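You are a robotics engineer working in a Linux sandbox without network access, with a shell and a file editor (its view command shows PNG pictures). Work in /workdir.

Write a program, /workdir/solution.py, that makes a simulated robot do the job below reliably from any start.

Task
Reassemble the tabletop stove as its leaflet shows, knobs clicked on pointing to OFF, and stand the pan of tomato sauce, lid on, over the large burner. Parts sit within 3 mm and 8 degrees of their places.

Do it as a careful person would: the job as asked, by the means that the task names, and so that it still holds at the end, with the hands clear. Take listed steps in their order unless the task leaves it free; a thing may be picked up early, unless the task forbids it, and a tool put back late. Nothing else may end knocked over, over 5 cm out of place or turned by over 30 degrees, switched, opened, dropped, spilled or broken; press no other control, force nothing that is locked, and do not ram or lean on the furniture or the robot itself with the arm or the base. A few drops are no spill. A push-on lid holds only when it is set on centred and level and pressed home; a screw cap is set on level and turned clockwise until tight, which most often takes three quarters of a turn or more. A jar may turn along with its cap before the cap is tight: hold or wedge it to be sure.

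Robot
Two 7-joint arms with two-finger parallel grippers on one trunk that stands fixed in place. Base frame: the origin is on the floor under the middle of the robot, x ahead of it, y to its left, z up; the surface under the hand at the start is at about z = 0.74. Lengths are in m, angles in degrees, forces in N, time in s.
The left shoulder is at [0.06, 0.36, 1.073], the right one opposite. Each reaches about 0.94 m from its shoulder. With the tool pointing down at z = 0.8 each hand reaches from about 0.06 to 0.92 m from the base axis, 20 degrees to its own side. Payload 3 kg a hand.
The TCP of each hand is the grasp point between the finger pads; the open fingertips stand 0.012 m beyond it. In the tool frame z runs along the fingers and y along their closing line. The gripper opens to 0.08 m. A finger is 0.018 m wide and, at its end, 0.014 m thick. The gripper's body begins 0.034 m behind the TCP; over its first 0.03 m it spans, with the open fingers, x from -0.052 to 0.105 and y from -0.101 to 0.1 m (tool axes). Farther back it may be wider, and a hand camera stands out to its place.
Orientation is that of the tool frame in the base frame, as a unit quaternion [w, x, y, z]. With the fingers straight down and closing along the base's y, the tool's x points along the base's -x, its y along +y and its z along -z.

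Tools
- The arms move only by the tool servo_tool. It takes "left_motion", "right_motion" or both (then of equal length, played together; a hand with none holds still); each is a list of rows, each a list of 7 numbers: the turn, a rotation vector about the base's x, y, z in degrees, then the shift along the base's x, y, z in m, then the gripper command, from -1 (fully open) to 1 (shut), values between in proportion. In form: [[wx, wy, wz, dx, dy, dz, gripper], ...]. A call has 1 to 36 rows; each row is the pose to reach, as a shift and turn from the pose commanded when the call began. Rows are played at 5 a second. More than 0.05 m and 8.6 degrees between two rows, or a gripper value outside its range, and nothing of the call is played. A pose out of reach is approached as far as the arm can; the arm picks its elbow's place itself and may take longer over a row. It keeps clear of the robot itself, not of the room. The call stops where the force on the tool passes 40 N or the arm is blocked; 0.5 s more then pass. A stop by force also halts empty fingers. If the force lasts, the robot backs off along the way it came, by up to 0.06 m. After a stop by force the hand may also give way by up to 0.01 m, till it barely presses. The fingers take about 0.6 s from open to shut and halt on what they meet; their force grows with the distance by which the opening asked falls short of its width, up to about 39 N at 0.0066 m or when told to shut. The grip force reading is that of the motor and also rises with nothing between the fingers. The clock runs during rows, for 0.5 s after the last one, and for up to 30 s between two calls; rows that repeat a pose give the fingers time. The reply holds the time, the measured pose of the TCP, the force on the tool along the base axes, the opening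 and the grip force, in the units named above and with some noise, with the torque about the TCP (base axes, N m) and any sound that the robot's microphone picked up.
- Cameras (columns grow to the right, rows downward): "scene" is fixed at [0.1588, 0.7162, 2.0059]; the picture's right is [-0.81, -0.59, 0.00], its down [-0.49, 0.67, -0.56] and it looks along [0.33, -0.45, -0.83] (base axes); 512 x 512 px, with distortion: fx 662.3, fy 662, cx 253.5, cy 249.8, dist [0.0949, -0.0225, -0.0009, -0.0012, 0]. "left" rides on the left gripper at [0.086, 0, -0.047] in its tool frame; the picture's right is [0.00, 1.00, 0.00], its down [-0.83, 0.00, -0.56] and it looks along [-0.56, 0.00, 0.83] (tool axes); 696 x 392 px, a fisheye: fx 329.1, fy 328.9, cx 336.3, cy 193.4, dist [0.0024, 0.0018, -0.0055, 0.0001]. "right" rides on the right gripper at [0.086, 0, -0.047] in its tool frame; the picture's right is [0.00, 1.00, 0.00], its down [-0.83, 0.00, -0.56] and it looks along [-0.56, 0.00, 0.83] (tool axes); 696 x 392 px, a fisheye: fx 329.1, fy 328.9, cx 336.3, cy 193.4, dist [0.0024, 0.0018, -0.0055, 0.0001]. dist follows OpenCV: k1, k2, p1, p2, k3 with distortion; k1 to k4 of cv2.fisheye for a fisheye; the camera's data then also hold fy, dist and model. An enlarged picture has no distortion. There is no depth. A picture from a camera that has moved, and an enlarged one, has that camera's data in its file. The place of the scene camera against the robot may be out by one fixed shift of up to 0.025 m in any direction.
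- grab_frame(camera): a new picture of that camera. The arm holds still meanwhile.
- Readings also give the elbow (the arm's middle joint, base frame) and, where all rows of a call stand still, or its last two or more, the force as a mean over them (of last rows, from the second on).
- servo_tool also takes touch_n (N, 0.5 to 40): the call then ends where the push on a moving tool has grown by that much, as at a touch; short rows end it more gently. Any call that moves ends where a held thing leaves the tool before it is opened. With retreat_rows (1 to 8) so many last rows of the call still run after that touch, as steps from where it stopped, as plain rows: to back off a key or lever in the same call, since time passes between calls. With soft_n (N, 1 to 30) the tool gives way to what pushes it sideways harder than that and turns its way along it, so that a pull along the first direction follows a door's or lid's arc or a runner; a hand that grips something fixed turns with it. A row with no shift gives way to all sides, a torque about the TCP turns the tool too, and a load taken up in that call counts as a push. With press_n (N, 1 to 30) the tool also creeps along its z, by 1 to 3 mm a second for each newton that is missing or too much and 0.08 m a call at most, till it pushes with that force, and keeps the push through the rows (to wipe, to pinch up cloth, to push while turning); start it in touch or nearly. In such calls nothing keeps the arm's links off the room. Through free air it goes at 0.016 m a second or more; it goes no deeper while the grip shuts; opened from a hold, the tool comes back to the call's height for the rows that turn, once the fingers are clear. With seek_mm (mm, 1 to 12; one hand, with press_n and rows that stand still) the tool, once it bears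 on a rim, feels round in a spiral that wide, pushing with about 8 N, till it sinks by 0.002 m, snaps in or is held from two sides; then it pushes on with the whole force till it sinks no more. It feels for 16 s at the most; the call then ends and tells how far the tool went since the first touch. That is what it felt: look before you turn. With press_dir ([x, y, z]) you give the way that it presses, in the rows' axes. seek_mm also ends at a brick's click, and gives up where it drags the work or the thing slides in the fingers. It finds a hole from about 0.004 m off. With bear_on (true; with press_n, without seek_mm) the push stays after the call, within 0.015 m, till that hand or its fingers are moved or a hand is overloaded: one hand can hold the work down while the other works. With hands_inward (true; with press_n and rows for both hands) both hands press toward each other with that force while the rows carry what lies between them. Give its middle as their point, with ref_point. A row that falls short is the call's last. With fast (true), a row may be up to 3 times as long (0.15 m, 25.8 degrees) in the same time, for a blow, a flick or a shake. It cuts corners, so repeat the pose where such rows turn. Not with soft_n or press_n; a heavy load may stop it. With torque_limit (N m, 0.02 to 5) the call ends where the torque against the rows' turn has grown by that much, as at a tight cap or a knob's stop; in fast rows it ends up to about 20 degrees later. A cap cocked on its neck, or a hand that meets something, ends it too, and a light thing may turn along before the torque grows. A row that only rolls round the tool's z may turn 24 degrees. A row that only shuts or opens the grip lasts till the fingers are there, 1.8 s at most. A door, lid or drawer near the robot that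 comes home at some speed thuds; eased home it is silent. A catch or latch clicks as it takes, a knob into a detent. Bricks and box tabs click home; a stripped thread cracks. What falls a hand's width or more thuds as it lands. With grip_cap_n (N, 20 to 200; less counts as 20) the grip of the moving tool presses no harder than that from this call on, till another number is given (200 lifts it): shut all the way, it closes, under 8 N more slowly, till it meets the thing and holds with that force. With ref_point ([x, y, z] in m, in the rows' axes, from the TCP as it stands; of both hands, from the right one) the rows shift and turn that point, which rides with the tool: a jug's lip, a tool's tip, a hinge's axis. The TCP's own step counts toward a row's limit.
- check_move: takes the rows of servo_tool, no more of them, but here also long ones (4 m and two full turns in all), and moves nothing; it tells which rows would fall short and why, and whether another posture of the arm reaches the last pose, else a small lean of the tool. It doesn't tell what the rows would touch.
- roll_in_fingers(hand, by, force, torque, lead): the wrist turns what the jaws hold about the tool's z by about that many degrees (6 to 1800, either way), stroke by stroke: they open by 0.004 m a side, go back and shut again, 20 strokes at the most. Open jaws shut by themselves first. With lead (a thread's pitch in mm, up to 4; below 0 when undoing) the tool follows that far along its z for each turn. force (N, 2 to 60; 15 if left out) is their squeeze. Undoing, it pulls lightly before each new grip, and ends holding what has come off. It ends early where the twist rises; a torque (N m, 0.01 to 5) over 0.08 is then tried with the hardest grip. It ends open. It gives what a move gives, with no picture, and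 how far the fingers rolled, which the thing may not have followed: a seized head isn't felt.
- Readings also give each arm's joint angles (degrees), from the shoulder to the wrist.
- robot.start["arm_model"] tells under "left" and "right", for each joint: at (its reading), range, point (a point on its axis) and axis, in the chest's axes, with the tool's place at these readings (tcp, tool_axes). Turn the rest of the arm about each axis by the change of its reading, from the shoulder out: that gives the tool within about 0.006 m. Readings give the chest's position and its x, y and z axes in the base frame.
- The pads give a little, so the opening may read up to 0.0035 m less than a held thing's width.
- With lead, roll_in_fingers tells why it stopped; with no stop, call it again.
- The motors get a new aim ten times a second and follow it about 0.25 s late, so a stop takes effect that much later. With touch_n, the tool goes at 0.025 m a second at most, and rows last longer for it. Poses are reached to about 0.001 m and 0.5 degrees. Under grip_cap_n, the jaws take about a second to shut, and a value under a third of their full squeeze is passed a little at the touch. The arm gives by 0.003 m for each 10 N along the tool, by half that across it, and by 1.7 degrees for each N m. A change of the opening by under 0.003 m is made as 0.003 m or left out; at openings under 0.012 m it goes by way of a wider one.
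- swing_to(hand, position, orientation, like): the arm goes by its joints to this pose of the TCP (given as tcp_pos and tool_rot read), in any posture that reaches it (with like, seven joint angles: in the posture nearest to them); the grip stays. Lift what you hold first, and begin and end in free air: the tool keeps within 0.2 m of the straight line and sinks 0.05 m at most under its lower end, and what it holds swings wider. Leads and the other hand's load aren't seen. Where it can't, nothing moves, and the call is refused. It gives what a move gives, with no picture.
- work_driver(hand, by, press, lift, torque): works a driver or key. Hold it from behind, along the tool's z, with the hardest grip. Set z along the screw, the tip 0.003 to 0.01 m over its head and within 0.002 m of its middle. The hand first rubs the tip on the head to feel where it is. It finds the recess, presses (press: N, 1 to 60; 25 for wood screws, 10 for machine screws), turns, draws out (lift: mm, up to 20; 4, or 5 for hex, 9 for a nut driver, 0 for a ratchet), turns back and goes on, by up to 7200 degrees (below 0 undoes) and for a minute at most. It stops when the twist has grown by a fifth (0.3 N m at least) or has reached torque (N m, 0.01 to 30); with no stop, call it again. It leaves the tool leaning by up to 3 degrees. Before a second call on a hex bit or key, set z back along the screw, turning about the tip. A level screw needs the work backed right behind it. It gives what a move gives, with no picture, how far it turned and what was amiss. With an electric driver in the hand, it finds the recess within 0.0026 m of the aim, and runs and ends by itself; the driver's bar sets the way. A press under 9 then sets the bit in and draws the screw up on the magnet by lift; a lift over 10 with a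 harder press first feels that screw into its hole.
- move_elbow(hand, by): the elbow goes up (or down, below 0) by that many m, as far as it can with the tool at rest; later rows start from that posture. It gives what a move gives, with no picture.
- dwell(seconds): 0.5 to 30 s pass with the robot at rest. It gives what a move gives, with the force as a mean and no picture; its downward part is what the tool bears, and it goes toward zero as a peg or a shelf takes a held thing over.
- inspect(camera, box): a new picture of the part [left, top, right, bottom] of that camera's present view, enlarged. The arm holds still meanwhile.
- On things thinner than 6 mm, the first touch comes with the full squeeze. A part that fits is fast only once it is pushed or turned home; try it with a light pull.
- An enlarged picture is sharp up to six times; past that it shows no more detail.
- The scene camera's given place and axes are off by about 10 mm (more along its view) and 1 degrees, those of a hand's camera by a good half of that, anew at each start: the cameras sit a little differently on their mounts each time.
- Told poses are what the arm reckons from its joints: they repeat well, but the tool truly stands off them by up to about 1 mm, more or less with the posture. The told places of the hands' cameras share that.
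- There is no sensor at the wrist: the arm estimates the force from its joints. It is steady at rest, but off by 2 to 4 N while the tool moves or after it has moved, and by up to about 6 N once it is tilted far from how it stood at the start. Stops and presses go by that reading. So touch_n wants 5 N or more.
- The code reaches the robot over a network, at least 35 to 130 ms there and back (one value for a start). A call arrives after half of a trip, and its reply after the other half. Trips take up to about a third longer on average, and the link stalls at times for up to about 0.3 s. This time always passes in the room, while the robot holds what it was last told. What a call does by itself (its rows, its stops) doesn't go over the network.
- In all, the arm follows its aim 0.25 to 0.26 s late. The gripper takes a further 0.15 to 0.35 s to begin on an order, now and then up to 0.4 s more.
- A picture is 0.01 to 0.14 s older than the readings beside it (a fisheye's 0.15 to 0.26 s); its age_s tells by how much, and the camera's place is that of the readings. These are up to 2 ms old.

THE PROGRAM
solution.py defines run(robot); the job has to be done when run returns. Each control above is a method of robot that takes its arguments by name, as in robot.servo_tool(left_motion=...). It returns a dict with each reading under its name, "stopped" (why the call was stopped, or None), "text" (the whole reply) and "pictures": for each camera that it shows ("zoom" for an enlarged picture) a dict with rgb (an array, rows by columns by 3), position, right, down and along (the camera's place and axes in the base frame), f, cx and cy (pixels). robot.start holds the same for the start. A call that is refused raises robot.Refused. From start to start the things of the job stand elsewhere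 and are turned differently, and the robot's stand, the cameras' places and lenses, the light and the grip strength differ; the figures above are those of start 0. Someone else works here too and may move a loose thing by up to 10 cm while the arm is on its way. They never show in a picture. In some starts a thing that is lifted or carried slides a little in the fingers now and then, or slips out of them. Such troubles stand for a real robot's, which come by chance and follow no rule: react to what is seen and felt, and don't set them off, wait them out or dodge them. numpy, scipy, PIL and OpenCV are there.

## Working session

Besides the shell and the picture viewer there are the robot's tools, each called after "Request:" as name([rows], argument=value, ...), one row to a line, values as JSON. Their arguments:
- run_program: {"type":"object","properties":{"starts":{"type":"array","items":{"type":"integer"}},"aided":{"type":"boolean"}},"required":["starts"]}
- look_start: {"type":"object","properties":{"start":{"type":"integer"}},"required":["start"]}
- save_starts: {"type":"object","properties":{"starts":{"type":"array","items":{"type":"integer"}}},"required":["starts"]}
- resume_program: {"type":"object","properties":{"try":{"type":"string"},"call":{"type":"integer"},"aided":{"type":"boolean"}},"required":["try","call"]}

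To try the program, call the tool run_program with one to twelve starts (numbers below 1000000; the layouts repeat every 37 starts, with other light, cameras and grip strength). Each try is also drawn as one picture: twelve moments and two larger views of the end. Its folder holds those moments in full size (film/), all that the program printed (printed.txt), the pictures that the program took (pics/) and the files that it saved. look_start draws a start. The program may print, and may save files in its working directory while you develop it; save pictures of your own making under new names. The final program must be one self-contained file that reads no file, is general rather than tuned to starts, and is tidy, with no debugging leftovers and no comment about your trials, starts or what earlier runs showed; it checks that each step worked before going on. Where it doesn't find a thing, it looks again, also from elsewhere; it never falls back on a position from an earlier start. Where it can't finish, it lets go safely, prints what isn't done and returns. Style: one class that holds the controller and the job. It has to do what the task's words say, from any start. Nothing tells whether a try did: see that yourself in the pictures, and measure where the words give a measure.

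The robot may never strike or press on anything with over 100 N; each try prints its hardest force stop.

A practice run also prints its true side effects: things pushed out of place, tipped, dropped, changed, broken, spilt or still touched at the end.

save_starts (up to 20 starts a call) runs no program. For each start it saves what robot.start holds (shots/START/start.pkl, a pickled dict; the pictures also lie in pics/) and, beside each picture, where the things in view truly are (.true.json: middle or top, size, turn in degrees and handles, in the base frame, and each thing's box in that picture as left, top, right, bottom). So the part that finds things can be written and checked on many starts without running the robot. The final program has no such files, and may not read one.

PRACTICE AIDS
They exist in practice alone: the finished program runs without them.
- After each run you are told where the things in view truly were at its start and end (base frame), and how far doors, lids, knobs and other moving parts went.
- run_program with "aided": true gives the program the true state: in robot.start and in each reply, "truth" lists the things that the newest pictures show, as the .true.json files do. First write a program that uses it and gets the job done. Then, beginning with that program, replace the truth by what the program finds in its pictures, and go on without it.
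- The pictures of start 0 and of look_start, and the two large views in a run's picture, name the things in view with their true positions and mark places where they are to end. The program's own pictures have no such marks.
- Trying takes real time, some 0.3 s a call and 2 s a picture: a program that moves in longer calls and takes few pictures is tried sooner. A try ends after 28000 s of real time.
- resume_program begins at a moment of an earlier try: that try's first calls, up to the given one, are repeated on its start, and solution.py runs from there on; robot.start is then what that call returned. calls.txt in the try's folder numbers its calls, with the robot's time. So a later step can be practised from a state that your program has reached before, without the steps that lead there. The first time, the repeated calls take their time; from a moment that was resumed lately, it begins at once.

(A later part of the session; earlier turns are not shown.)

```bash
cd /workdir && wc -l src/* solution.py && cat src/f_job.py
```

```text
   274 src/a_geometry.py
   186 src/b_vision.py
    74 src/c_room.py
   123 src/d_find.py
   136 src/e_plan.py
   628 src/f_job.py
  1455 solution.py
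  2876 total


# ---------------------------------------------------------------- the job

PARKED = {"left": (0.55, 0.58, 1.07), "right": (0.55, -0.56, 1.07)}
PLAIN_JOINTS = [0, 0, 0, 120, 0, 60, 0]
LOOKOUTS = {"right": [(0.5, -0.12), (0.76, -0.12), (0.73, -0.4), (0.44, -0.42)],
            "left": [(0.46, 0.3), (0.74, 0.38), (0.76, 0.1)]}
LOOKOUT_HEIGHT = 0.99
# Views of the stove for the left hand: y of the point looked at, distance, and the hand's yaw and pitch.
STOVE_VIEWS = ((-0.07, 0.22, -20, 0), (0.12, 0.2, 30, 20), (0.07, 0.22, 55, 0),
               (0.12, 0.2, -100, 0), (0.0, 0.22, -190, 12), (0.07, 0.32, -110, 0))
# Shifts in mm, along the hand's x and y, with which to try a part that catches on a rim.
NUDGES = ((0, 0), (0, 0), (0.7, 0), (-0.7, 0), (0, 0.7), (0, -0.7), (1, 1), (-1, -1), (1, -1), (-1, 1))
OPEN = 0.08
KIT = [*["tube", "knob", "stand"] * 3, "pan", "lid", *(f"{size} {name}" for size in SIZES for name in ("crown", "cap"))]
HANDLE_BEARING = 110  # of the pan on the stove, as the leaflet draws it
PAN_SEAT = 52  # mm over the stove's top
STOPOVER_COST = 1.0
TRIES = 14  # how many moves a step may take
ARM_GIVE = 0.3 * MM  # for each newton


class Trouble(Exception):
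    """A step did not work out."""


def on_table(part):
    return part.pose is not None and part.pose[2, 3] < TABLE + 0.02


def unfilled(steps):
    """The empty places of the first step that has any."""
    return next((empty for step in steps if (empty := [place for place in step if not place.part])), [])


class StoveJob:
    """Drives the two arms through the steps of the leaflet."""

    def __init__(self, robot):
        self.robot = robot
        self.readings = dict(robot.start)
        self.grip = {hand: OPEN for hand in HANDS}
        self.mount = {hand: MOUNT for hand in HANDS}
        self.stove = Record(kind="stove", pose=None, place=None)
        self.parts = [Record(kind=kind, pose=None, place=None) for kind in KIT]
        self.clutter = np.zeros(MAP_SHAPE)
        self.hand = "right"
        self.held = None
        self.sounds = ""
        self.surveyed = False
        self.setbacks = 0

    # ------------------------------------------------------------ moving the working hand

    def pose(self, hand=None):
        hand = hand or self.hand
        w, x, y, z = self.readings[f"{hand}_tool_rot"]
        pose = frame(*self.readings[f"{hand}_tcp_pos"])
        pose[:3, :3] = Rotation.from_quat([x, y, z, w]).as_matrix() * [-1, 1, -1]
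        return pose

    def gap(self):
        return self.readings[f"{self.hand}_finger_gap"]

    def use(self, hand):
        """Go on with this empty hand, once the other is parked and its own shoulder is not wound up."""
        other = HANDS[hand == "left"]
        if norm(self.pose(other)[:3, 3] - PARKED[other]) > 0.02:
            self.hand = other
            self.travel(frame(*PARKED[other]))
        self.hand = hand
        if abs(self.readings[f"{hand}_joint angles"][2]) > 60:
            self.travel(frame(*LOOKOUTS[hand][0], 1.08))
            log("unwind", self.readings[f"{hand}_joint angles"])  # dbg
            self.readings.update(self.call(self.robot.swing_to, hand=hand, position=self.readings[f"{hand}_tcp_pos"],
                                           orientation=self.readings[f"{hand}_tool_rot"], like=PLAIN_JOINTS))
            log("    to", self.readings[f"{hand}_joint angles"])  # dbg

    def call(self, control, **arguments):
        try:
            return control(**arguments)
        except self.robot.Refused as refusal:
            raise Trouble(f"the robot refused: {refusal}") from refusal

    def play(self, poses, **guards):
        """Play one row for each pose. Gives the reply."""
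        start = self.pose()
        command = float(np.clip(1 - 2 * self.grip[self.hand] / OPEN, -1, 1))
        turns = Rotation.from_matrix(poses[:, :3, :3] @ start[:3, :3].T).as_rotvec(degrees=True)
        rows = [[*row, command] for row in np.c_[turns, poses[:, :3, 3] - start[:3, 3]].tolist()]
        reply = self.call(self.robot.servo_tool, **{f"{self.hand}_motion": rows}, **guards)
        self.readings.update(reply)
        self.sounds += str(reply.get("heard", ""))
        if reply["stopped"] or reply.get("heard"): log("   !", str(reply["stopped"]).split(": ")[-1][:45], reply.get("heard"))  # dbg
        return reply

    def follow(self, leg, pace=1.0, rest=0):
        """Move through a run of stances, easing in and out, then rest for some rows."""
        slack = posture(self.hand, frame_of(leg)).slack
        if slack.min() < min(LEAST_SLACK, slack[0] - 0.1):
            raise Trouble(f"the {self.hand} arm cannot reach where it should go")
        steps = np.diff(leg, axis=0)
        rows = np.maximum(norm(steps[:, :3], axis=1) / 0.045, norm(steps[:, 3:], axis=1) / 7) * 1.3 / pace
        rows = np.r_[0, np.cumsum(rows + 1e-9)]
        for start, end in pairwise(np.linspace(0, rows[-1], int(rows[-1] // 30) + 2)):
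            time = np.linspace(0, 1, int(end - start) + 2)[1:]
            reached = start + (end - start) * np.r_[time - 0.3 * np.sin(2 * np.pi * time) / (2 * np.pi), np.ones(rest)]
            stances = np.column_stack([np.interp(reached, rows, column) for column in leg.T])
            stopped = self.play(frame_of(stances))["stopped"]
            self.feel_hold()
            miss = twist_of(inv(frame_of(stances[-1])) @ self.pose())
            if norm(miss[:3]) > 3 * MM: log("   miss", (miss[:3] / MM).round(1), np.degrees(miss[3:]).round(1))  # dbg
            if max(norm(miss[:3]) / (5 * MM), norm(miss[3:]) / np.radians(3)) > (1 if stopped else 3):
                raise Trouble(f"the {self.hand} arm was held up on its way")

    def move(self, pose, pace=1.0, rest=0):
        """Move straight to a pose nearby."""
        start, goal = stance_of(self.pose()), stance_of(pose)
        goal[3] = start[3] + wrap(goal[3] - start[3])
        self.follow(np.array([start, goal]), pace, rest)

    def travel(self, pose, pace=1.0, rest=0):
        """Bring the hand, with what it holds, to a pose by a way that is clear."""
        points = skin(hand_shape(max(self.gap(), self.grip[self.hand])), 6 * MM)
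        if self.held:
            points = load_points(self.held.part.kind, self.held.pose, self.gap())
        ends = [stance_for(self.hand, end) for end in (self.pose(), pose)]
        route = best_route(self.hand, *ends, self.obstacles(), points)
        legs = [leg for leg in route.legs if abs(leg[-1] - leg[0]).max() > 3 * MM] or route.legs[-1:]
        for leg in legs:
            self.follow(leg, pace, rest if leg is legs[-1] else 0)

    def lower(self, pose, step, touch, press=0.0, up=UP):
        """Sink to a pose, lining up over it first, and press that far past it for a moment.

        A touch ends the move. Gives how far above the pose the hand has stayed.
        """
        start, goal, way = stance_of(self.pose()), stance_of(pose), np.r_[up, 0, 0, 0]
        free = self.readings[f"{self.hand}_contact_force"][2]  # dbg
        goal[3] = start[3] + wrap(goal[3] - start[3])
        height = (start - goal) @ way
        count = int(np.clip((height + press) / step + 1, 3, 34))
        stances = goal + np.outer(np.r_[np.linspace(height, -press, count + 1)[1:], -press], way)
        stances[0] += (start - goal - height * way) / 2
        touched = self.play(frame_of(stances), touch_n=touch)["stopped"]
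        self.feel_hold()
        short = (self.pose() - pose)[:3, 3] @ up
        log("   short", round(short / MM, 1), "off", ((self.pose() - pose)[:2, 3] / MM).round(1), "push", round(self.readings[f"{self.hand}_contact_force"][2] - free, 1))  # dbg
        if not touched and short + press > 2 * MM:
            self.play(np.tile(raised(self.pose(), short + press - 0.5 * MM, up), (2, 1, 1)))
        return short

    def set_grip(self, gap):
        self.grip[self.hand] = gap
        self.play(np.tile(self.pose(), (3, 1, 1)))

    def feel_hold(self):
        if self.held and (self.gap() < self.held.gap - 3 * MM or "left the tool" in str(self.readings["stopped"])):
            kind, self.held = self.held.part.kind, None
            raise Trouble(f"the {kind} slipped out of the fingers")

    def scene(self, *without):
        """The shapes and poses of all things that stand somewhere."""
        return [(SHAPES[thing.kind], thing.pose) for thing in [self.stove, *self.parts]
                if thing.pose is not None and not any(thing is other for other in without)]

    def around(self, point, *without):
        """The things that may hide a point from a camera nearby."""
        return [(solids, pose) for solids, pose in self.scene(*without) if solids is STOVE or norm(pose[:3, 3] - point) < 0.22]

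    def obstacles(self, *without):
        return relief(self.scene(*without), self.clutter)

    # ------------------------------------------------------------ looking

    def look(self, points=None):
        """A picture from the hand's camera: its whole view, or enlarged round some points."""
        hand, pose = self.hand, self.pose()
        if points is None:
            picture = self.call(self.robot.grab_frame, camera=hand)["pictures"][hand]
        else:
            whole = view_of(self.robot.start["pictures"][hand], pose, self.mount[hand], 0)
            size = np.array(whole.image.shape[1::-1])
            pixels = np.clip(project(whole, points), 0, size)
            half = int(np.clip(np.ptp(pixels, axis=0).max() / 2 + 15, 58, size[1] // 2))
            middle = np.clip((pixels.min(0) + pixels.max(0)) / 2, half, size - half).astype(int)
            box = np.r_[middle - half, middle + half].tolist()
            picture = self.call(self.robot.inspect, camera=hand, box=box)["pictures"]["zoom"]
        return view_of(picture, pose, self.mount[hand], self.gap())

    def facing(self, point, distance, yaw, pitch=0.0):
        """The pose of the hand whose camera looks straight at a point."""
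        turned = frame(yaw=yaw, pitch=pitch)
        return frame(*point - apply(turned @ self.mount[self.hand], np.array([0, 0, distance]))) @ turned

    def look_from(self, pose):
        self.grip[self.hand] = OPEN
        self.travel(pose, rest=2)
        return self.look()

    def lookouts(self, hand):
        """Poses from which a hand overlooks its side of the table; after each setback they are turned anew."""
        return [frame(*spot, LOOKOUT_HEIGHT, (0, 30, -30)[self.setbacks % 3]) for spot in LOOKOUTS[hand]]

    def calibrate(self):
        """Measure how the hand's camera sits on its mount, and where the stove is, from views of the stove."""
        side = 1 if self.hand == "left" else -1
        views, fits = [], []
        for y, distance, yaw, pitch in STOVE_VIEWS:
            point = apply(self.stove.pose, np.array([-0.01, side * y, 0]))
            pose = self.facing(point, distance, side * yaw, pitch)
            if posture(self.hand, pose).slack > 0:
                self.travel(pose, rest=2)
                view = self.look(point + 0.12 * np.vstack([np.eye(3)[:2], -np.eye(3)[:2]]))
                found = fit_stove(view, self.stove.pose)
                if found.found > 0.55:
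                    views.append(view)
                    fits.append(found)
        if len(views) < 4:
            raise Trouble(f"the {self.hand} camera cannot make out the stove")
        correction, pose, error = calibrate(views, fits)
        log(self.hand, "calibrated", show(pose), round(error, 2), [round(f.found, 2) for f in fits])  # dbg
        if error > 2:
            raise Trouble(f"the {self.hand} camera's views of the stove do not agree")
        self.mount[self.hand] = self.mount[self.hand] @ correction
        self.stove.pose = frame(*stance_of(pose)[:4])

    def survey(self):
        """Find the stove, the loose parts and whatever else is on the table."""
        views = []
        for hand in sorted(HANDS, key=lambda hand: hand != self.hand):
            self.use(hand)
            own = [self.look_from(pose) for pose in self.lookouts(hand)]
            if all(mount is MOUNT for mount in self.mount.values()):
                self.stove.pose = spot_stove(own[0])
            if self.mount[hand] is MOUNT:
                self.calibrate()
            for view in own:
                view.camera = view.hand @ self.mount[hand]
            views += own
        for part in self.parts:
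            if on_table(part):
                part.pose = None
        self.detect(views)
        self.clutter = clutter(views, self.scene())
        self.surveyed = True

    def missing(self):
        return [part for part in self.parts if part.pose is None and not (self.held and self.held.part is part)]

    def detect(self, views):
        """Look for the missing parts on the table."""
        known, candidates = self.scene(), []
        for kind in {part.kind for part in self.missing()}:
            for score, spot in hints(views, kind, known, 2 + KIT.count(kind)):
                near = best_views(views, np.r_[spot, TABLE + LOOKS[kind][1] * MM], known)
                if near:
                    found = settle(near, kind, frame(*spot, TABLE), known)
                    candidates.append(Record(kind=kind, pose=found.pose, found=found.found, score=score * found.found ** 2))
        for candidate in sorted(candidates, key=lambda candidate: -candidate.score):
            wanted = [part for part in self.missing() if part.kind == candidate.kind]
            apart = all(norm(pose[:3, 3] - candidate.pose[:3, 3]) > 0.02 for _, pose in self.scene())
            if wanted and apart and candidate.found > 0.52 and candidate.score > LOOKS[candidate.kind][4]:
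                wanted[0].pose = frame(*candidate.pose[:2, 3], TABLE, stance_of(candidate.pose)[3])
                self.clutter[cv2.dilate(footprints([(SHAPES[candidate.kind], candidate.pose)]), np.ones((21, 21))) > 0] = 0
                log("found", candidate.kind, show(candidate.pose), round(candidate.found, 2), round(candidate.score, 2))  # dbg

    def notice(self, view):
        """Tell whether a loose part that the view should show has gone from its place."""
        for part in self.parts:
            if part.pose is not None and not part.place and norm(part.pose[:3, 3] - view.camera[:3, 3]) < 0.3:
                others = self.around(part.pose[:3, 3], part)
                if best_views([view], part.pose[:3, 3] + (0, 0, 0.01), others):
                    found = fit([view], SHAPES[part.kind], part.pose, others=others, reaches=(2.5, 1.5, 1))
                    if found.points > 40 and found.found < 0.4:
                        log("   gone", part.kind, found.points, round(found.found, 2))  # dbg
                        part.pose = None
        return bool(self.missing())

    def search(self):
        """Look for the missing parts: first from where the hand is, then from all the lookouts."""
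< truncated lines 292-353 >
...aised(self.pose(), 0.02, up), self.held.pace / 3)
        return True

    def look_at_load(self, *also):
        """Look at the held part, and at some points near it, and measure how it sits in the fingers."""
        solids = SHAPES[self.held.part.kind]
        view = self.look(np.vstack([apply(self.pose() @ self.held.pose, skin(solids, 0.02)), *also]))
        found = fit_held(view, solids, self.held.pose)
        change = twist_of(inv(view.hand) @ found.pose @ inv(self.held.pose)); log("   hold", (change[:3] / MM).round(1), np.degrees(change[3:]).round(1), round(found.found, 2), found.points)  # dbg
        if found.found > 0.45:
            self.held.pose = inv(view.hand) @ found.pose
        view.fingers = view.fingers + placed(solids, self.held.pose)
        return view

    def marks(self, place):
        return apply(place.base.pose, skin(place.marks, 0.02))

    def measure_base(self, place, views):
        """Measure where the thing stands that a place is on, if the views show enough of it."""
        base, target = place.base, place.base.pose @ place.pose
        others = self.around(target[:3, 3], base)
        found = fit(views, place.marks, base.pose, (2 * MM, 2 * MM, 1 * MM, 0.05, 0.05, 0.2), others, pivot=target)
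        log("   base", ((found.pose @ place.pose - target)[:3, 3] / MM).round(1), round(found.found, 2), found.points)  # dbg
        if found.points < 60:
            return
        if found.found < 0.35:
            raise Trouble(f"the place for the {place.kind} is not where it was")
        for part in self.parts:
            if part.place and base is self.stove:
                part.pose = found.pose @ inv(base.pose) @ part.pose
        base.pose = found.pose

    def hand_for(self, target):
        """The pose of the hand that has the held part at a target."""
        turned = frame(0, 0, 0, *stance_of(target @ inv(self.held.pose))[3:5])
        return frame(*target[:3, 3] - apply(turned, self.held.pose[:3, 3])) @ turned

    def let_go(self):
        """Open the fingers a little and rise clear of what was between them."""
        if self.held:
            self.held.part.pose, self.held = self.pose() @ self.held.pose, None
        self.set_grip(self.gap() + FINGER_PLAY)
        self.move(raised(self.pose(), 0.02), 0.2)
        self.move(raised(self.pose(), HOVER - 0.02), rest=2)

    def set_down(self, spot):
        """Stand the held part on a free spot and let go."""
        part = self.held.part
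        self.travel(raised(self.hand_for(spot), 0.015), self.held.pace, rest=2)
        self.look_at_load()
        self.move(raised(self.hand_for(spot), 0.01), self.held.pace / 3)
        if self.lower(self.hand_for(spot), 1.5 * MM, 9, 1.5 * MM) > 7 * MM:
            self.clutter[footprints([(SHAPES[part.kind], spot)]) > 0] = CLUTTER_HEIGHT
            raise Trouble(f"something is in the way of the {part.kind}")
        self.let_go()
        part.pose = frame(*part.pose[:2, 3], spot[2, 3], stance_of(part.pose)[3])

    def slide_in(self, place, target):
        """Lower the held part into its place; if it catches on a rim, ease off and try beside it."""
        height = place.depth + 4 * MM
        for nudge in NUDGES:
            goal = self.hand_for(target)
            goal[:2, 3] += unit(goal[:2, :2].T).T @ nudge * MM
            self.move(raised(goal, height), 0.2)
            short = self.lower(goal, 1.5 * MM, 12, 1 * MM)
            if short < (3 if place.kind == "knob" else 2) * MM:
                return goal
            height = short + 2 * MM
            self.move(raised(self.pose(), 2 * MM), 0.2)
            self.look_at_load()
        raise Trouble(f"the {place.kind} does not go into its place")

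    def click_on(self, goal):
        """Push the held knob home, no harder than it takes to hear it snap."""
        for force in (20, 26, 32):
            if "snap" not in self.sounds:
                self.lower(goal, 1.5 * MM, force, (force + 10) * ARM_GIVE)
        if "snap" not in self.sounds:
            raise Trouble("the knob does not click on")

    def put(self, place, target):
        """Set the held part into its place and let go."""
        part, seat, self.sounds = self.held.part, inv(place.base.pose) @ target, ""
        self.travel(raised(self.hand_for(target), place.depth + 0.04), self.held.pace, rest=2)
        high = self.look_at_load(self.marks(place))
        self.measure_base(place, [high])
        self.move(raised(self.hand_for(place.base.pose @ seat), place.depth + 0.008), self.held.pace / 3, rest=2)
        low = self.look_at_load(self.marks(place))
        if place.base is self.stove:  # any other base is mostly hidden by now
            self.measure_base(place, [high, low])
        goal = self.slide_in(place, place.base.pose @ seat)
        if part.kind == "knob":
            self.click_on(goal)
        self.let_go()
        self.check(part, place, seat)

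    def check(self, part, place, seat):
        """See whether a part sits in its place, and if so count it as fitted."""
        solids, part.place, place.part = SHAPES[part.kind], None, None
        view = self.look(np.vstack([apply(part.pose, skin(solids, 0.02)), self.marks(place)]))
        self.measure_base(place, [view])
        target = place.base.pose @ seat
        found = fit([view], solids, target, (3 * MM, 3 * MM, 1 * MM, 2, 2, 5), self.around(target[:3, 3], part))
        error = twist_of(inv(target) @ found.pose)
        log("   CHECK", part.kind, (error[:3] / MM).round(1), np.degrees(error[3:]).round(1), round(found.found, 2), found.points)  # dbg
        part.pose = found.pose
        if (found.found < 0.45 or norm(error[:3]) > 2.5 * MM or error[2] > 1.5 * MM
                or norm(error[3:5]) > np.radians(3) or abs(error[5]) > np.radians(5)):
            raise Trouble(f"the {part.kind} does not sit right")
        part.place, place.part = place, part

    def check_pan(self, pan, lid):
        """See whether the pan has stayed in its place under the lid; if not, take the lid off again."""
        middle = apply(pan.pose, np.array([0.04, 0, 0.04]))
        poses = np.array([self.facing(middle, 0.27, yaw) for yaw in range(-180, 180, 20)])
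        arm = posture(self.hand, poses)
        turns = abs(arm.yaw - stance_for(self.hand, self.pose())[3])
        self.travel(poses[(turns + 1000 * (arm.slack < 0.5)).argmin()], rest=2)
        try:
            self.check(pan, pan.place, pan.place.pose)
        except Trouble:
            lid.place.part, lid.place = None, None
            plan = plan_carry("lid", lid.pose, lid.pose, self.obstacles(lid))
            if plan.cost < np.inf:
                self.take(lid, plan)
            raise

    def push_pan(self, pan, plan):
        """Push the pan with shut fingers, and see where it has gone."""
        sweep, shift = inv(pan.pose) @ plan.poses, inv(pan.pose) @ plan.result
        log("push", show(pan.pose), "to", show(plan.result), round(plan.cost, 1))  # dbg
        self.approach(pan, plan.hand, plan.poses[0], 0)
        sweep = stance_for(self.hand, pan.pose @ sweep)
        if self.lower(frame_of(sweep[0]), 5 * MM, 9) > 3 * MM:
            raise Trouble("the hand met something on its way down to the pan")
        guess, pan.pose = pan.pose @ shift, None
        self.follow(sweep, 0.2)
        self.follow(np.array([sweep[-1], (sweep[-1] + sweep[-2]) / 2]), 0.2)
        self.move(raised(self.pose(), HOVER), 0.5, rest=2)
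        found = settle([self.look()], "pan", guess, self.scene(), 0.02)
        log("   pushed", show(found.pose), "guess", show(guess), round(found.found, 2), found.points)  # dbg
        if found.found < 0.4:
            raise Trouble("the pan is not where it should be")
        pan.pose = found.pose

    # ------------------------------------------------------------ the steps

    def leaflet(self):
        """The leaflet's steps one by one, each as the places that it fills.

        A place lies on a base and is known by marks on it; its part slides in over a depth.
        """
        def on_stove(kind, size, height, depth, yaw=0):
            x, marks = (SPINDLE_X, SPINDLES) if kind == "knob" else (BURNER_X, BURNERS)
            return Record(kind=kind, base=self.stove, marks=marks[size], depth=depth * MM, part=None,
                          pose=frame(x * MM, SIZES[size][1] * MM, height * MM, yaw))

        def on_part(kind, below, height, depth):
            return Record(kind=kind, base=below.part, marks=SHAPES[below.kind], depth=depth * MM, part=None, pose=frame(z=height * MM))

        yield (tubes := [on_stove("tube", size, 3.8, 12) for size in SIZES])
        crowns = [on_stove(f"{size} crown", size, 16, 18) for size in SIZES]
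        for crown, tube in zip(crowns, tubes):
            crown.pose[:2, 3] = (crown.pose + inv(self.stove.pose) @ tube.part.pose)[:2, 3] / 2
        yield crowns
        yield [on_part(f"{size} cap", crown, 15, 4) for size, crown in zip(SIZES, crowns)]
        yield [on_stove("knob", size, 2, 12) for size in SIZES]
        yield [on_stove("stand", size, 0.3, 5) for size in SIZES]
        yield [pan := on_stove("pan", "large", PAN_SEAT, 3, HANDLE_BEARING)]
        yield [on_part("lid", pan, 39.8, 5)]

    def free_spots(self, part, yaws, origin):
        """Where a part can stand for a while: on the table or, the pan, over the middle burner."""
        spots = [(x, y, TABLE) for x, y in [origin[:2, 3], *STOPOVERS]]
        if part.kind == "pan":
            spots.append(apply(self.stove.pose, np.array([BURNER_X, 0, PAN_SEAT]) * MM))
        spots = np.array([frame(*spot, yaw) for spot in spots for yaw in yaws])
        return spots[clearance(self.obstacles(part), raised(spots, 0.02), skin(SHAPES[part.kind], 6 * MM)) == MARGINS[-1]]

    def choose(self, places):
        """Which part to carry next, to which place (none for a stopover), and how."""
        parts = [part for part in self.parts if not part.place and any(part.kind == place.kind for place in places)]
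        plans = np.full((len(parts), len(places)), Record(cost=np.inf))
        for i, part in enumerate(parts):
            maps = self.obstacles(part)
            for j, place in enumerate(places):
                if place.kind == part.kind:
                    plans[i, j] = plan_carry(part.kind, part.pose, place.base.pose @ place.pose, maps)
        cost = np.array([[min(plan.cost, 20) + 100 * (part.kind != place.kind) for plan, place in zip(row, places)]
                         for row, part in zip(plans, parts)])
        i, j = min(zip(*linear_sum_assignment(cost)), key=lambda at: cost[at] + (getattr(plans[at], "hand", None) != self.hand))
        part, place, plan = parts[i], places[j], plans[i, j]
        if plan.cost > 5:
            target = place.base.pose @ place.pose
            turns = (0, -15, -30) if part.kind == "pan" else (0, 45, -45) if "crown" in part.kind else (0,)
            spots = self.free_spots(part, np.add(turns, stance_of(target)[3]), part.pose)
            other = plan_stopover(part.kind, part.pose, target, spots, self.obstacles(part))
            if other.cost + STOPOVER_COST < plan.cost:
                place, plan = None, other
        if plan.cost == np.inf:
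            raise Trouble(f"there is no way to carry the {part.kind}")
        log(f"{self.readings['time_s']:.0f}s", part.kind, show(part.pose), "->", "place" if place else "stopover", plan.hand, stance_of(plan.take)[3:].round(), stance_of(plan.put).round(3), round(plan.cost, 1))  # dbg
        return part, place, plan

    def free_hand(self):
        """After a setback: stand whatever is still held on a free spot, and rise clear."""
        if self.held:
            part, maps = self.held.part, self.obstacles()
            spots = self.free_spots(part, stance_of(self.held.origin)[3] + np.arange(0, 360, 15), self.held.origin)
            cost, yaw = effort(self.hand, spots @ inv(self.held.pose), self.gap(), maps)
            cost += abs(yaw - stance_for(self.hand, self.pose())[3]) / 200 + norm(spots[:, :3, 3] - self.pose()[:3, 3], axis=1)
            self.move(raised(self.pose(), 0.02), 0.2)
            if cost.min(initial=np.inf) == np.inf:
                raise Trouble(f"there is nowhere to stand the {part.kind}")
            self.set_down(spots[cost.argmin()])
        elif self.pose()[2, 3] < LOOKOUT_HEIGHT - HOVER:
            self.let_go()

    def advance(self, places):
        """Make one move toward filling the places."""
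        if not self.surveyed:
            self.survey()
        self.search()
        pan = self.parts[KIT.index("pan")]
        if places[0].kind == "pan" and on_table(pan) and (plan := plan_push(pan.pose, self.obstacles(pan), self.obstacles())):
            self.push_pan(pan, plan)
            return
        part, place, plan = self.choose(places)
        if place and part is pan:
            self.use(plan.hand)
            self.travel(raised(plan.put, 0.02), rest=2)
            self.measure_base(place, [self.look(self.marks(place))])
            plan.target = place.base.pose @ place.pose
        if not self.take(part, plan):
            return
        if not place:
            self.set_down(plan.target)
            return
        self.put(place, plan.target)
        if place.base is pan:
            self.check_pan(pan, part)

    def complete(self, steps):
        """Fill all the places of these steps, those of an earlier step first."""
        troubled = False
        for _ in range(TRIES):
            try:
                if troubled:
                    self.free_hand()
                troubled = False
                self.advance(unfilled(steps))
            except Trouble as trouble:
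                log("TROUBLE", trouble)  # dbg
                print(f"Setback: {trouble}.")
                # A missing part explains a setback. Without one, the whole table is looked over again.
                self.surveyed &= bool(self.missing())
                self.setbacks, troubled = self.setbacks + 1, True
            if not unfilled(steps):
                return True
        return False

    def withdraw(self):
        """Let go of whatever is still held where it has something to stand on, and park the hand."""
        with suppress(Trouble):
            self.free_hand()
        with suppress(Trouble):
            if self.held:
                self.lower(raised(self.pose(), TABLE - (self.pose() @ self.held.pose)[2, 3]), 5 * MM, 9)
                self.let_go()
        with suppress(Trouble):
            self.travel(frame(*PARKED[self.hand]))

    def run(self):
        steps = []
        for step in self.leaflet():
            steps.append(step)
            if not self.complete(steps):
                break
        self.withdraw()
        left = [part.kind for part in self.parts if not part.place]
        print(f"Not done. Still to be fitted: {', '.join(left)}." if left else "The stove is assembled and the lidded pan stands on it.")


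def run(robot):
    StoveJob(robot).run()
```

```bash
cd /workdir && sed -n 288,356p src/f_job.py
```

```text
        for hand, pose in stations:
            if self.missing():
                self.use(hand)
                views.append(self.look_from(pose))
                self.detect(views)
        if self.missing():
            raise Trouble("cannot find the " + " and the ".join(part.kind for part in self.missing()))

    # ------------------------------------------------------------ handling a part

    def approach(self, part, hand, pose, gap):
        """Bring a hand over its pose at a part and see that the part is there. Gives the view."""
        self.use(hand)
        self.grip[hand] = gap
        self.travel(raised(pose, HOVER, part.pose[:3, 2]), rest=2)
        view, others = self.look(), self.around(part.pose[:3, 3], part)
        if self.notice(view):
            raise Trouble("something has been moved")
        found = fit([view], SHAPES[part.kind], part.pose, others=others)
        turned = settle([view], part.kind, part.pose, others)
        if turned.found > found.found + 0.03:
            found = turned
        log("   above", show(found.pose), round(found.found, 2), found.points, "turned" if found is turned else "")  # dbg
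        if found.found < 0.4:
            part.pose = None
            raise Trouble(f"the {part.kind} is not where it was")
        part.pose = found.pose
        return view

    def take(self, part, plan):
        """Pick a part up. Gives False, and leaves it, if it turns out to stand otherwise than the plan has it."""
        solids, grasp, up = SHAPES[part.kind], inv(plan.origin) @ plan.take, part.pose[:3, 2]
        views = [self.approach(part, plan.hand, plan.take, plan.width + FINGER_PLAY)]
        if norm(twist_of(inv(plan.origin) @ part.pose)[3:]) > np.radians(8):
            return False
        others = self.around(part.pose[:3, 3], part)
        if self.lower(part.pose @ grasp, 5 * MM, 9, up=up) > 3 * MM:
            raise Trouble(f"the hand met something on its way down to the {part.kind}")
        views.append(self.look(apply(part.pose, skin(solids, 0.02))))
        near = fit(views[1:], solids, part.pose, others=others)
        if near.points > 40 and near.found < 0.5:
            part.pose = None
            raise Trouble(f"the {part.kind} is not between the fingers")
        part.pose = fit(views, solids, part.pose, (2 * MM, 2 * MM, 2 * MM, 0.3, 0.3, 5), others).pose
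        log("   close", show(part.pose), round(near.found, 2), near.points, "off", (twist_of(inv(self.pose()) @ part.pose @ grasp)[:3] / MM).round(1))  # dbg
        if norm((part.pose @ grasp - self.pose())[:3, 3]) > 0.8 * MM:
            self.move(part.pose @ grasp)
        hold = inv(self.pose()) @ part.pose
        hold[1, 3] = inv(grasp)[1, 3]
        self.set_grip(plan.width - 1.5 * MM)  # a light grip first, which centres the part
        self.set_grip(0)
        log("   gap", self.gap(), "of", plan.width)  # dbg
        if abs(self.gap() - plan.width) > 4 * MM:
            raise Trouble(f"the fingers did not close on the {part.kind}")
        self.held = Record(part=part, pose=hold, gap=self.gap(), origin=part.pose, pace=0.45 if part.kind == "pan" else 0.9)
        part.pose = None
        self.move(raised(self.pose(), 0.02, up), self.held.pace / 3)
        return True

    def look_at_load(self, *also):
        """Look at the held part, and at some points near it, and measure how it sits in the fingers."""
        solids = SHAPES[self.held.part.kind]
        view = self.look(np.vstack([apply(self.pose() @ self.held.pose, skin(solids, 0.02)), *also]))
        found = fit_held(view, solids, self.held.pose)
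        change = twist_of(inv(view.hand) @ found.pose @ inv(self.held.pose)); log("   hold", (change[:3] / MM).round(1), np.degrees(change[3:]).round(1), round(found.found, 2), found.points)  # dbg
        if found.found > 0.45:
            self.held.pose = inv(view.hand) @ found.pose
        view.fingers = view.fingers + placed(solids, self.held.pose)
        return view
```

```bash
cd /workdir && cat src/a_geometry.py
```

```text
"""Reassemble the tabletop stove as its leaflet shows and stand the lidded pan over the large burner.

Every part is found and measured with the hand cameras, by fitting the outline of its shape to
the pictures. Poses are 4 x 4 matrices in the base frame; lengths are in m, angles in degrees.
A hand's frame sits at its TCP, with z toward the wrist, y along the closing line and the camera
on its -x side. A stance is a pose as (x, y, z, yaw, pitch, roll).
"""
from contextlib import suppress
from itertools import pairwise, product
from types import SimpleNamespace as Record

import cv2
import numpy as np
from numpy.linalg import inv, norm
from scipy.optimize import least_squares, linear_sum_assignment
from scipy.spatial.transform import Rotation

MM = 0.001
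TABLE = 0.74
HANDS = ("left", "right")
UP = np.array([0.0, 0.0, 1.0])


# ---------------------------------------------------------------- poses

def frame(x=0.0, y=0.0, z=0.0, yaw=0.0, pitch=0.0, roll=0.0):
    """The pose, or array of poses, turned by yaw about z, then by roll about its own x and by pitch about its own y."""
    x, y, z, *angles = np.broadcast_arrays(x, y, z, yaw, pitch, roll)
    (c, cp, cr), (s, sp, sr), zero = np.cos(np.radians(angles)), np.sin(np.radians(angles)), np.zeros(x.shape)
    rows = [c * cp - s * sr * sp, -s * cr, c * sp + s * sr * cp, x,
            s * cp + c * sr * sp, c * cr, s * sp - c * sr * cp, y,
            -cr * sp, sr, cr * cp, z, zero, zero, zero, zero + 1]
    return np.stack(rows, -1).reshape(x.shape + (4, 4))


def stance_of(pose):
    yaw = np.arctan2(-pose[..., 0, 1], pose[..., 1, 1])
    pitch = np.arctan2(-pose[..., 2, 0], pose[..., 2, 2])
    roll = np.arcsin(np.clip(pose[..., 2, 1], -1, 1))
    return np.concatenate([pose[..., :3, 3], np.degrees(np.stack([yaw, pitch, roll], -1))], -1)


def frame_of(stance):
    return frame(*np.moveaxis(stance, -1, 0))


def raised(pose, height, up=UP):
    return frame(*height * up) @ pose


def twisted(twist):
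    """The pose given by a shift and a rotation vector (radians)."""
    pose = frame(*twist[:3])
    pose[:3, :3] = Rotation.from_rotvec(twist[3:]).as_matrix()
    return pose


def twist_of(pose):
    return np.r_[pose[:3, 3], Rotation.from_matrix(pose[:3, :3]).as_rotvec()]


def apply(pose, points):
    """The points as placed by a pose, or by each of an array of poses."""
    shift = pose[:3, 3] if pose.ndim == 2 else pose[..., None, :3, 3]
    return points @ np.swapaxes(pose[..., :3, :3], -1, -2) + shift


def unit(vectors):
    return vectors / (norm(vectors, axis=-1, keepdims=True) + 1e-12)


def wrap(angle, period=360):
    return (angle + period / 2) % period - period / 2


def ramp(values, low, high):
    return np.clip((values - low) / (high - low), 0, 1)


def tilt_of(pose):
    return np.degrees(np.arccos(np.clip(pose[..., 2, 2], -1, 1)))


# ---------------------------------------------------------------- shapes (their measures in mm)

def ring(radius, z, bore=0.0, top=None, at=(0, 0), marked=False):
    """An upright cylinder, cone or tube. The edges of a marked solid show inside the outline too."""
    return Record(radius=radius * MM, top=(top or radius) * MM, bore=bore * MM, z=np.multiply(z, MM),
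                  pose=frame(at[0] * MM, at[1] * MM), marked=marked)


def bar(x, y, z, turn=0.0, marked=False):
    return Record(radius=None, x=np.multiply(x, MM), y=np.multiply(y, MM), z=np.multiply(z, MM),
                  pose=frame(yaw=turn), marked=marked)


def both_sides(x, y, z, **options):
    return [bar(x, y, z, **options), bar(x, (-y[1], -y[0]), z, **options)]


def placed(solids, pose):
    return [Record(**{**vars(solid), "pose": pose @ solid.pose}) for solid in solids]


def crown_shape(r):
    return [ring(r, (0, 14), bore=7.7, marked=True), ring(r - 6.9, (14, 18.6), bore=7.7, top=r - 7.8, marked=True),
            *both_sides((-r - 8.7, 1 - r), (3.3, 6.1), (0, 5.3), marked=True)]


def burner_shape(r, y):
    return [ring(52.4, (1.6, 1.6), at=(BURNER_X, y), marked=True),
            ring(r - 2.05, (4.1, 15.1), bore=7.4, at=(BURNER_X, y), marked=True),
            ring(2.25, (3.7, 27.5), at=(BURNER_X - r - 5.5, y), marked=True)]


def spindle_shape(y):
    return [ring(7, (1.6, 1.6), at=(SPINDLE_X, y), marked=True), ring(2.92, (1.6, 13), at=(SPINDLE_X, y), marked=True),
            ring(3.85, (0, 0), at=(-74.1, y + 23.9), marked=True), ring(1.7, (0, 0), at=(-95.85, y + 13.5), marked=True)]


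def hand_shape(gap):
    half = gap / MM / 2
    return [*both_sides((-9, 9), (half, half + 14), (-12, 0)), *both_sides((-10, 10), (half, half + 19), (0, 14)),
            *both_sides((-11, 11), (half, half + 27), (14, 34)),
            bar((-22, 22), (-102, 102), (34, 70)), bar((-30, 30), (-102, 102), (70, 110)),
            bar((30, 53), (-20, 20), (46, 88)), ring(21, (47, 92), at=(-97, 0)), ring(48, (110, 250))]


# The stove's frame lies in the middle of its top, with x toward its rear.
STOVE_HEIGHT = 50 * MM
BURNER_X, SPINDLE_X = 28, -74
SIZES = {"large": (30, 145), "medium": (25, 0), "small": (20, -145)}  # radius of the crown, y of the burner
BURNERS = {size: burner_shape(r, y) for size, (r, y) in SIZES.items()}
SPINDLES = {size: spindle_shape(y) for size, (r, y) in SIZES.items()}
FITTINGS = [solid for size in SIZES for solid in BURNERS[size] + SPINDLES[size]]
STOVE = [bar((-105, 105), (-220, 220), (-50, 0))] + FITTINGS

# A part's frame lies in the middle of its underside.
SHAPES = {
    "stove": STOVE,
    "tube": [ring(6.95, (0.1, 29.2), bore=4.4, marked=True)],
    **{f"{size} crown": crown_shape(r) for size, (r, _) in SIZES.items()},
    **{f"{size} cap": [ring(r - 0.17, (0, 8.5))] for size, (r, _) in SIZES.items()},
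    "knob": [ring(15.9, (0, 12.15)), bar((-14.25, 14.25), (-5.5, 5.5), (12.15, 23.5)),
             bar((0, 13.1), (-1.6, 1.6), (25, 25), marked=True)],
    "stand": [ring(60.35, (0, 6.9), bore=53.7)] + [
        bar(x, (-2.8, 2.8), z, turn) for turn in (45, 135, 225, 315)
        for x, z in (((54.6, 61), (6.9, 47)), ((18.4, 57.4), (44.4, 51)))],
    "pan": [ring(70.95, (21.4, 44.5), bore=66.7, marked=True), ring(68, (0, 21.4), top=70.95),
            bar((71, 91.5), (-8, 8), (35, 36.5)), bar((91.5, 178.7), (-9, 9), (28, 41))],
    "lid": [ring(71.55, (4.2, 8.1), bore=62.2), ring(13.75, (25.2, 36.8))],
}


def edges(solids, eye=None, spacing=2 * MM):
    """Points along the edges of the solids, their tangents, and whether they are marked."""
    points, tangents, marked = [], [], []
    for solid in solids:
        lines, circles = [], []
        if solid.radius:
            circles = [(solid.radius, solid.z[0]), (solid.top, solid.z[1])]
            circles += [(solid.bore, z) for z in solid.z if solid.bore]
            if eye is not None:
                x, y, _ = apply(inv(solid.pose), eye)
                spread = np.arccos(min(1, solid.radius / np.hypot(x, y)))
                for angle in np.arctan2(y, x) + np.array([-spread, spread]):
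                    lines.append([(r * np.cos(angle), r * np.sin(angle), z) for r, z in circles[:2]])
        else:
            lines += [[(x, y, z) for x in solid.x] for y in solid.y for z in solid.z]
            lines += [[(x, y, z) for y in solid.y] for x in solid.x for z in solid.z]
            lines += [[(x, y, z) for z in solid.z] for x in solid.x for y in solid.y]
        own = []
        for r, z in dict.fromkeys(circles):
            angle = np.linspace(0, 2 * np.pi, int(np.clip(2 * np.pi * r / spacing, 20, 96)), endpoint=False)
            c, s = np.cos(angle), np.sin(angle)
            own.append(np.c_[r * c, r * s, z + 0 * c, -s, c, 0 * c])
        for start, end in np.array(lines):
            count = min(int(norm(end - start) / spacing + 0.5), 24)
            steps = (np.arange(count)[:, None] + 0.5) / max(count, 1)
            own.append(np.c_[start + steps * (end - start), np.tile(unit(end - start), (count, 1))])
        own = np.vstack(own)
        points.append(apply(solid.pose, own[:, :3]))
        tangents.append(own[:, 3:] @ solid.pose[:3, :3].T)
        marked.append(np.full(len(own), solid.marked))
    return np.vstack(points), np.vstack(tangents), np.concatenate(marked)


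def first_hit(solids, eye, points):
    """How far the rays from the eye through the points run before they meet a solid."""
    def slab(start, way, limits):
        return np.sort([(limits[0] - start) / way, (limits[1] - start) / way], 0)

    def disc(start, way, radius):
        a, b = (way[:, :2] ** 2).sum(1), way[:, :2] @ start[:2]
        square = b * b - a * (start[:2] @ start[:2] - radius ** 2)
        root = np.sqrt(np.maximum(square, 0))
        return np.where(square > 0, [(-b - root) / a, (root - b) / a], [[np.inf], [-np.inf]])

    rays, nearest = unit(points - eye), np.full(len(points), np.inf)
    for solid in solids:
        start, way = (eye - solid.pose[:3, 3]) @ solid.pose[:3, :3], rays @ solid.pose[:3, :3] + 1e-12
        spans = [slab(start[2], way[:, 2], solid.z)]
        if solid.radius:
            spans.append(disc(start, way, min(solid.radius, solid.top)))
        else:
            spans += [slab(start[0], way[:, 0], solid.x), slab(start[1], way[:, 1], solid.y)]
        enter, leave = np.max(spans, 0)[0], np.min(spans, 0)[1]
        if solid.radius and solid.bore:
            into, out = disc(start, way, solid.bore)
            enter = np.where((into < enter) & (enter < out), out, enter)
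        nearest = np.minimum(nearest, np.where((0 < enter) & (enter <= leave), enter, np.inf))
    return nearest


def skin(solids, spacing):
    """Points that cover the undersides and flanks of the solids."""
    points = []
    for solid in solids:
        limits = [(-solid.radius, solid.radius)] * 2 if solid.radius else [solid.x, solid.y]
        step = spacing * (1 + solid.z[0] / 0.04) if solid.z[0] > 0 else spacing
        axes = [np.linspace(low, high, int((high - low) / step) + 2) for low, high in [*limits, solid.z]]
        grid = np.stack(np.meshgrid(*axes, indexing="ij"), -1)
        outer = np.ones(grid.shape[:3], bool)
        outer[1:-1, 1:-1, 1:] = False
        own = grid[outer]
        if solid.radius:
            own[:, :2] = unit(own[:, :2]) * abs(own[:, :2]).max(1, keepdims=True)
        points.append(apply(solid.pose, own))
    return np.vstack(points)


# ---------------------------------------------------------------- the arms

SHOULDERS = {"left": np.array([0.06, 0.36, 1.073]), "right": np.array([0.06, -0.36, 1.073])}
WRIST_TURN = {"left": (-209, 119), "right": (-119, 209)}  # of the hand's yaw against the forearm
UPPER_ARM, FOREARM, FOREARM_BEND = 0.3266, 0.3928, np.radians(12)
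LEAST_SLACK = -0.3  # beyond this an arm does not get there


def posture(hand, poses):
    """How the arm takes these poses with its elbow up.

    Gives the hand's yaw counted the way the wrist turns, the places of wrist and elbow, and the
    slack: the least distance from a limit of the arm, in steps of 10 mm or 8 degrees.
    """
    shoulder, up, stance = SHOULDERS[hand], poses[..., :3, 2], stance_of(poses)
    flange = poses[..., :3, 3] + 0.207 * up
    offset = unit((flange - shoulder) * [1, 1, 0])
    upright = tilt_of(poses) < 3
    for _ in range(6):
        wrist = flange - 0.088 * offset - shoulder
        reach, level = norm(wrist, axis=-1), unit(wrist * [1, 1, 0])
        bend = np.arccos(np.clip((reach ** 2 + FOREARM ** 2 - UPPER_ARM ** 2) / (2 * reach * FOREARM), -1, 1))
        slope = (np.arcsin(wrist[..., 2] / reach) - bend)[..., None]
        forearm = level * np.cos(slope - FOREARM_BEND) + np.sin(slope - FOREARM_BEND) * [0, 0, 1]
        along = (forearm * up).sum(-1)
        offset = np.where(upright[..., None], level, unit(forearm - along[..., None] * up))
    elbow = shoulder + wrist - FOREARM * (level * np.cos(slope) + np.sin(slope) * [0, 0, 1])
    low, high = WRIST_TURN[hand]
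    middle = (low + high) / 2
    turn = -np.degrees(np.arctan2((offset * poses[..., :3, 1]).sum(-1), (offset * poses[..., :3, 0]).sum(-1)))
    turn = middle + wrap(turn - middle)
    heading = np.degrees(np.arctan2(level[..., 1], level[..., 0])) + turn
    kink = np.where(upright, 90, np.degrees(np.arccos(np.clip(-along, -1, 1))))
    outward = np.where((offset * level).sum(-1) > 0.2, np.inf, -1)
    slack = np.min([(0.716 - reach) / 0.01, (reach - 0.235) / 0.01, (high - 4 - turn) / 8, (turn - low - 4) / 8,
                    (kink - 22) / 8, outward], 0)
    return Record(yaw=heading + wrap(stance[..., 3] - heading), wrist=shoulder + wrist, elbow=elbow, slack=slack)


def stance_for(hand, pose):
    stance = stance_of(pose)
    stance[..., 3] = posture(hand, pose).yaw
    return stance
```

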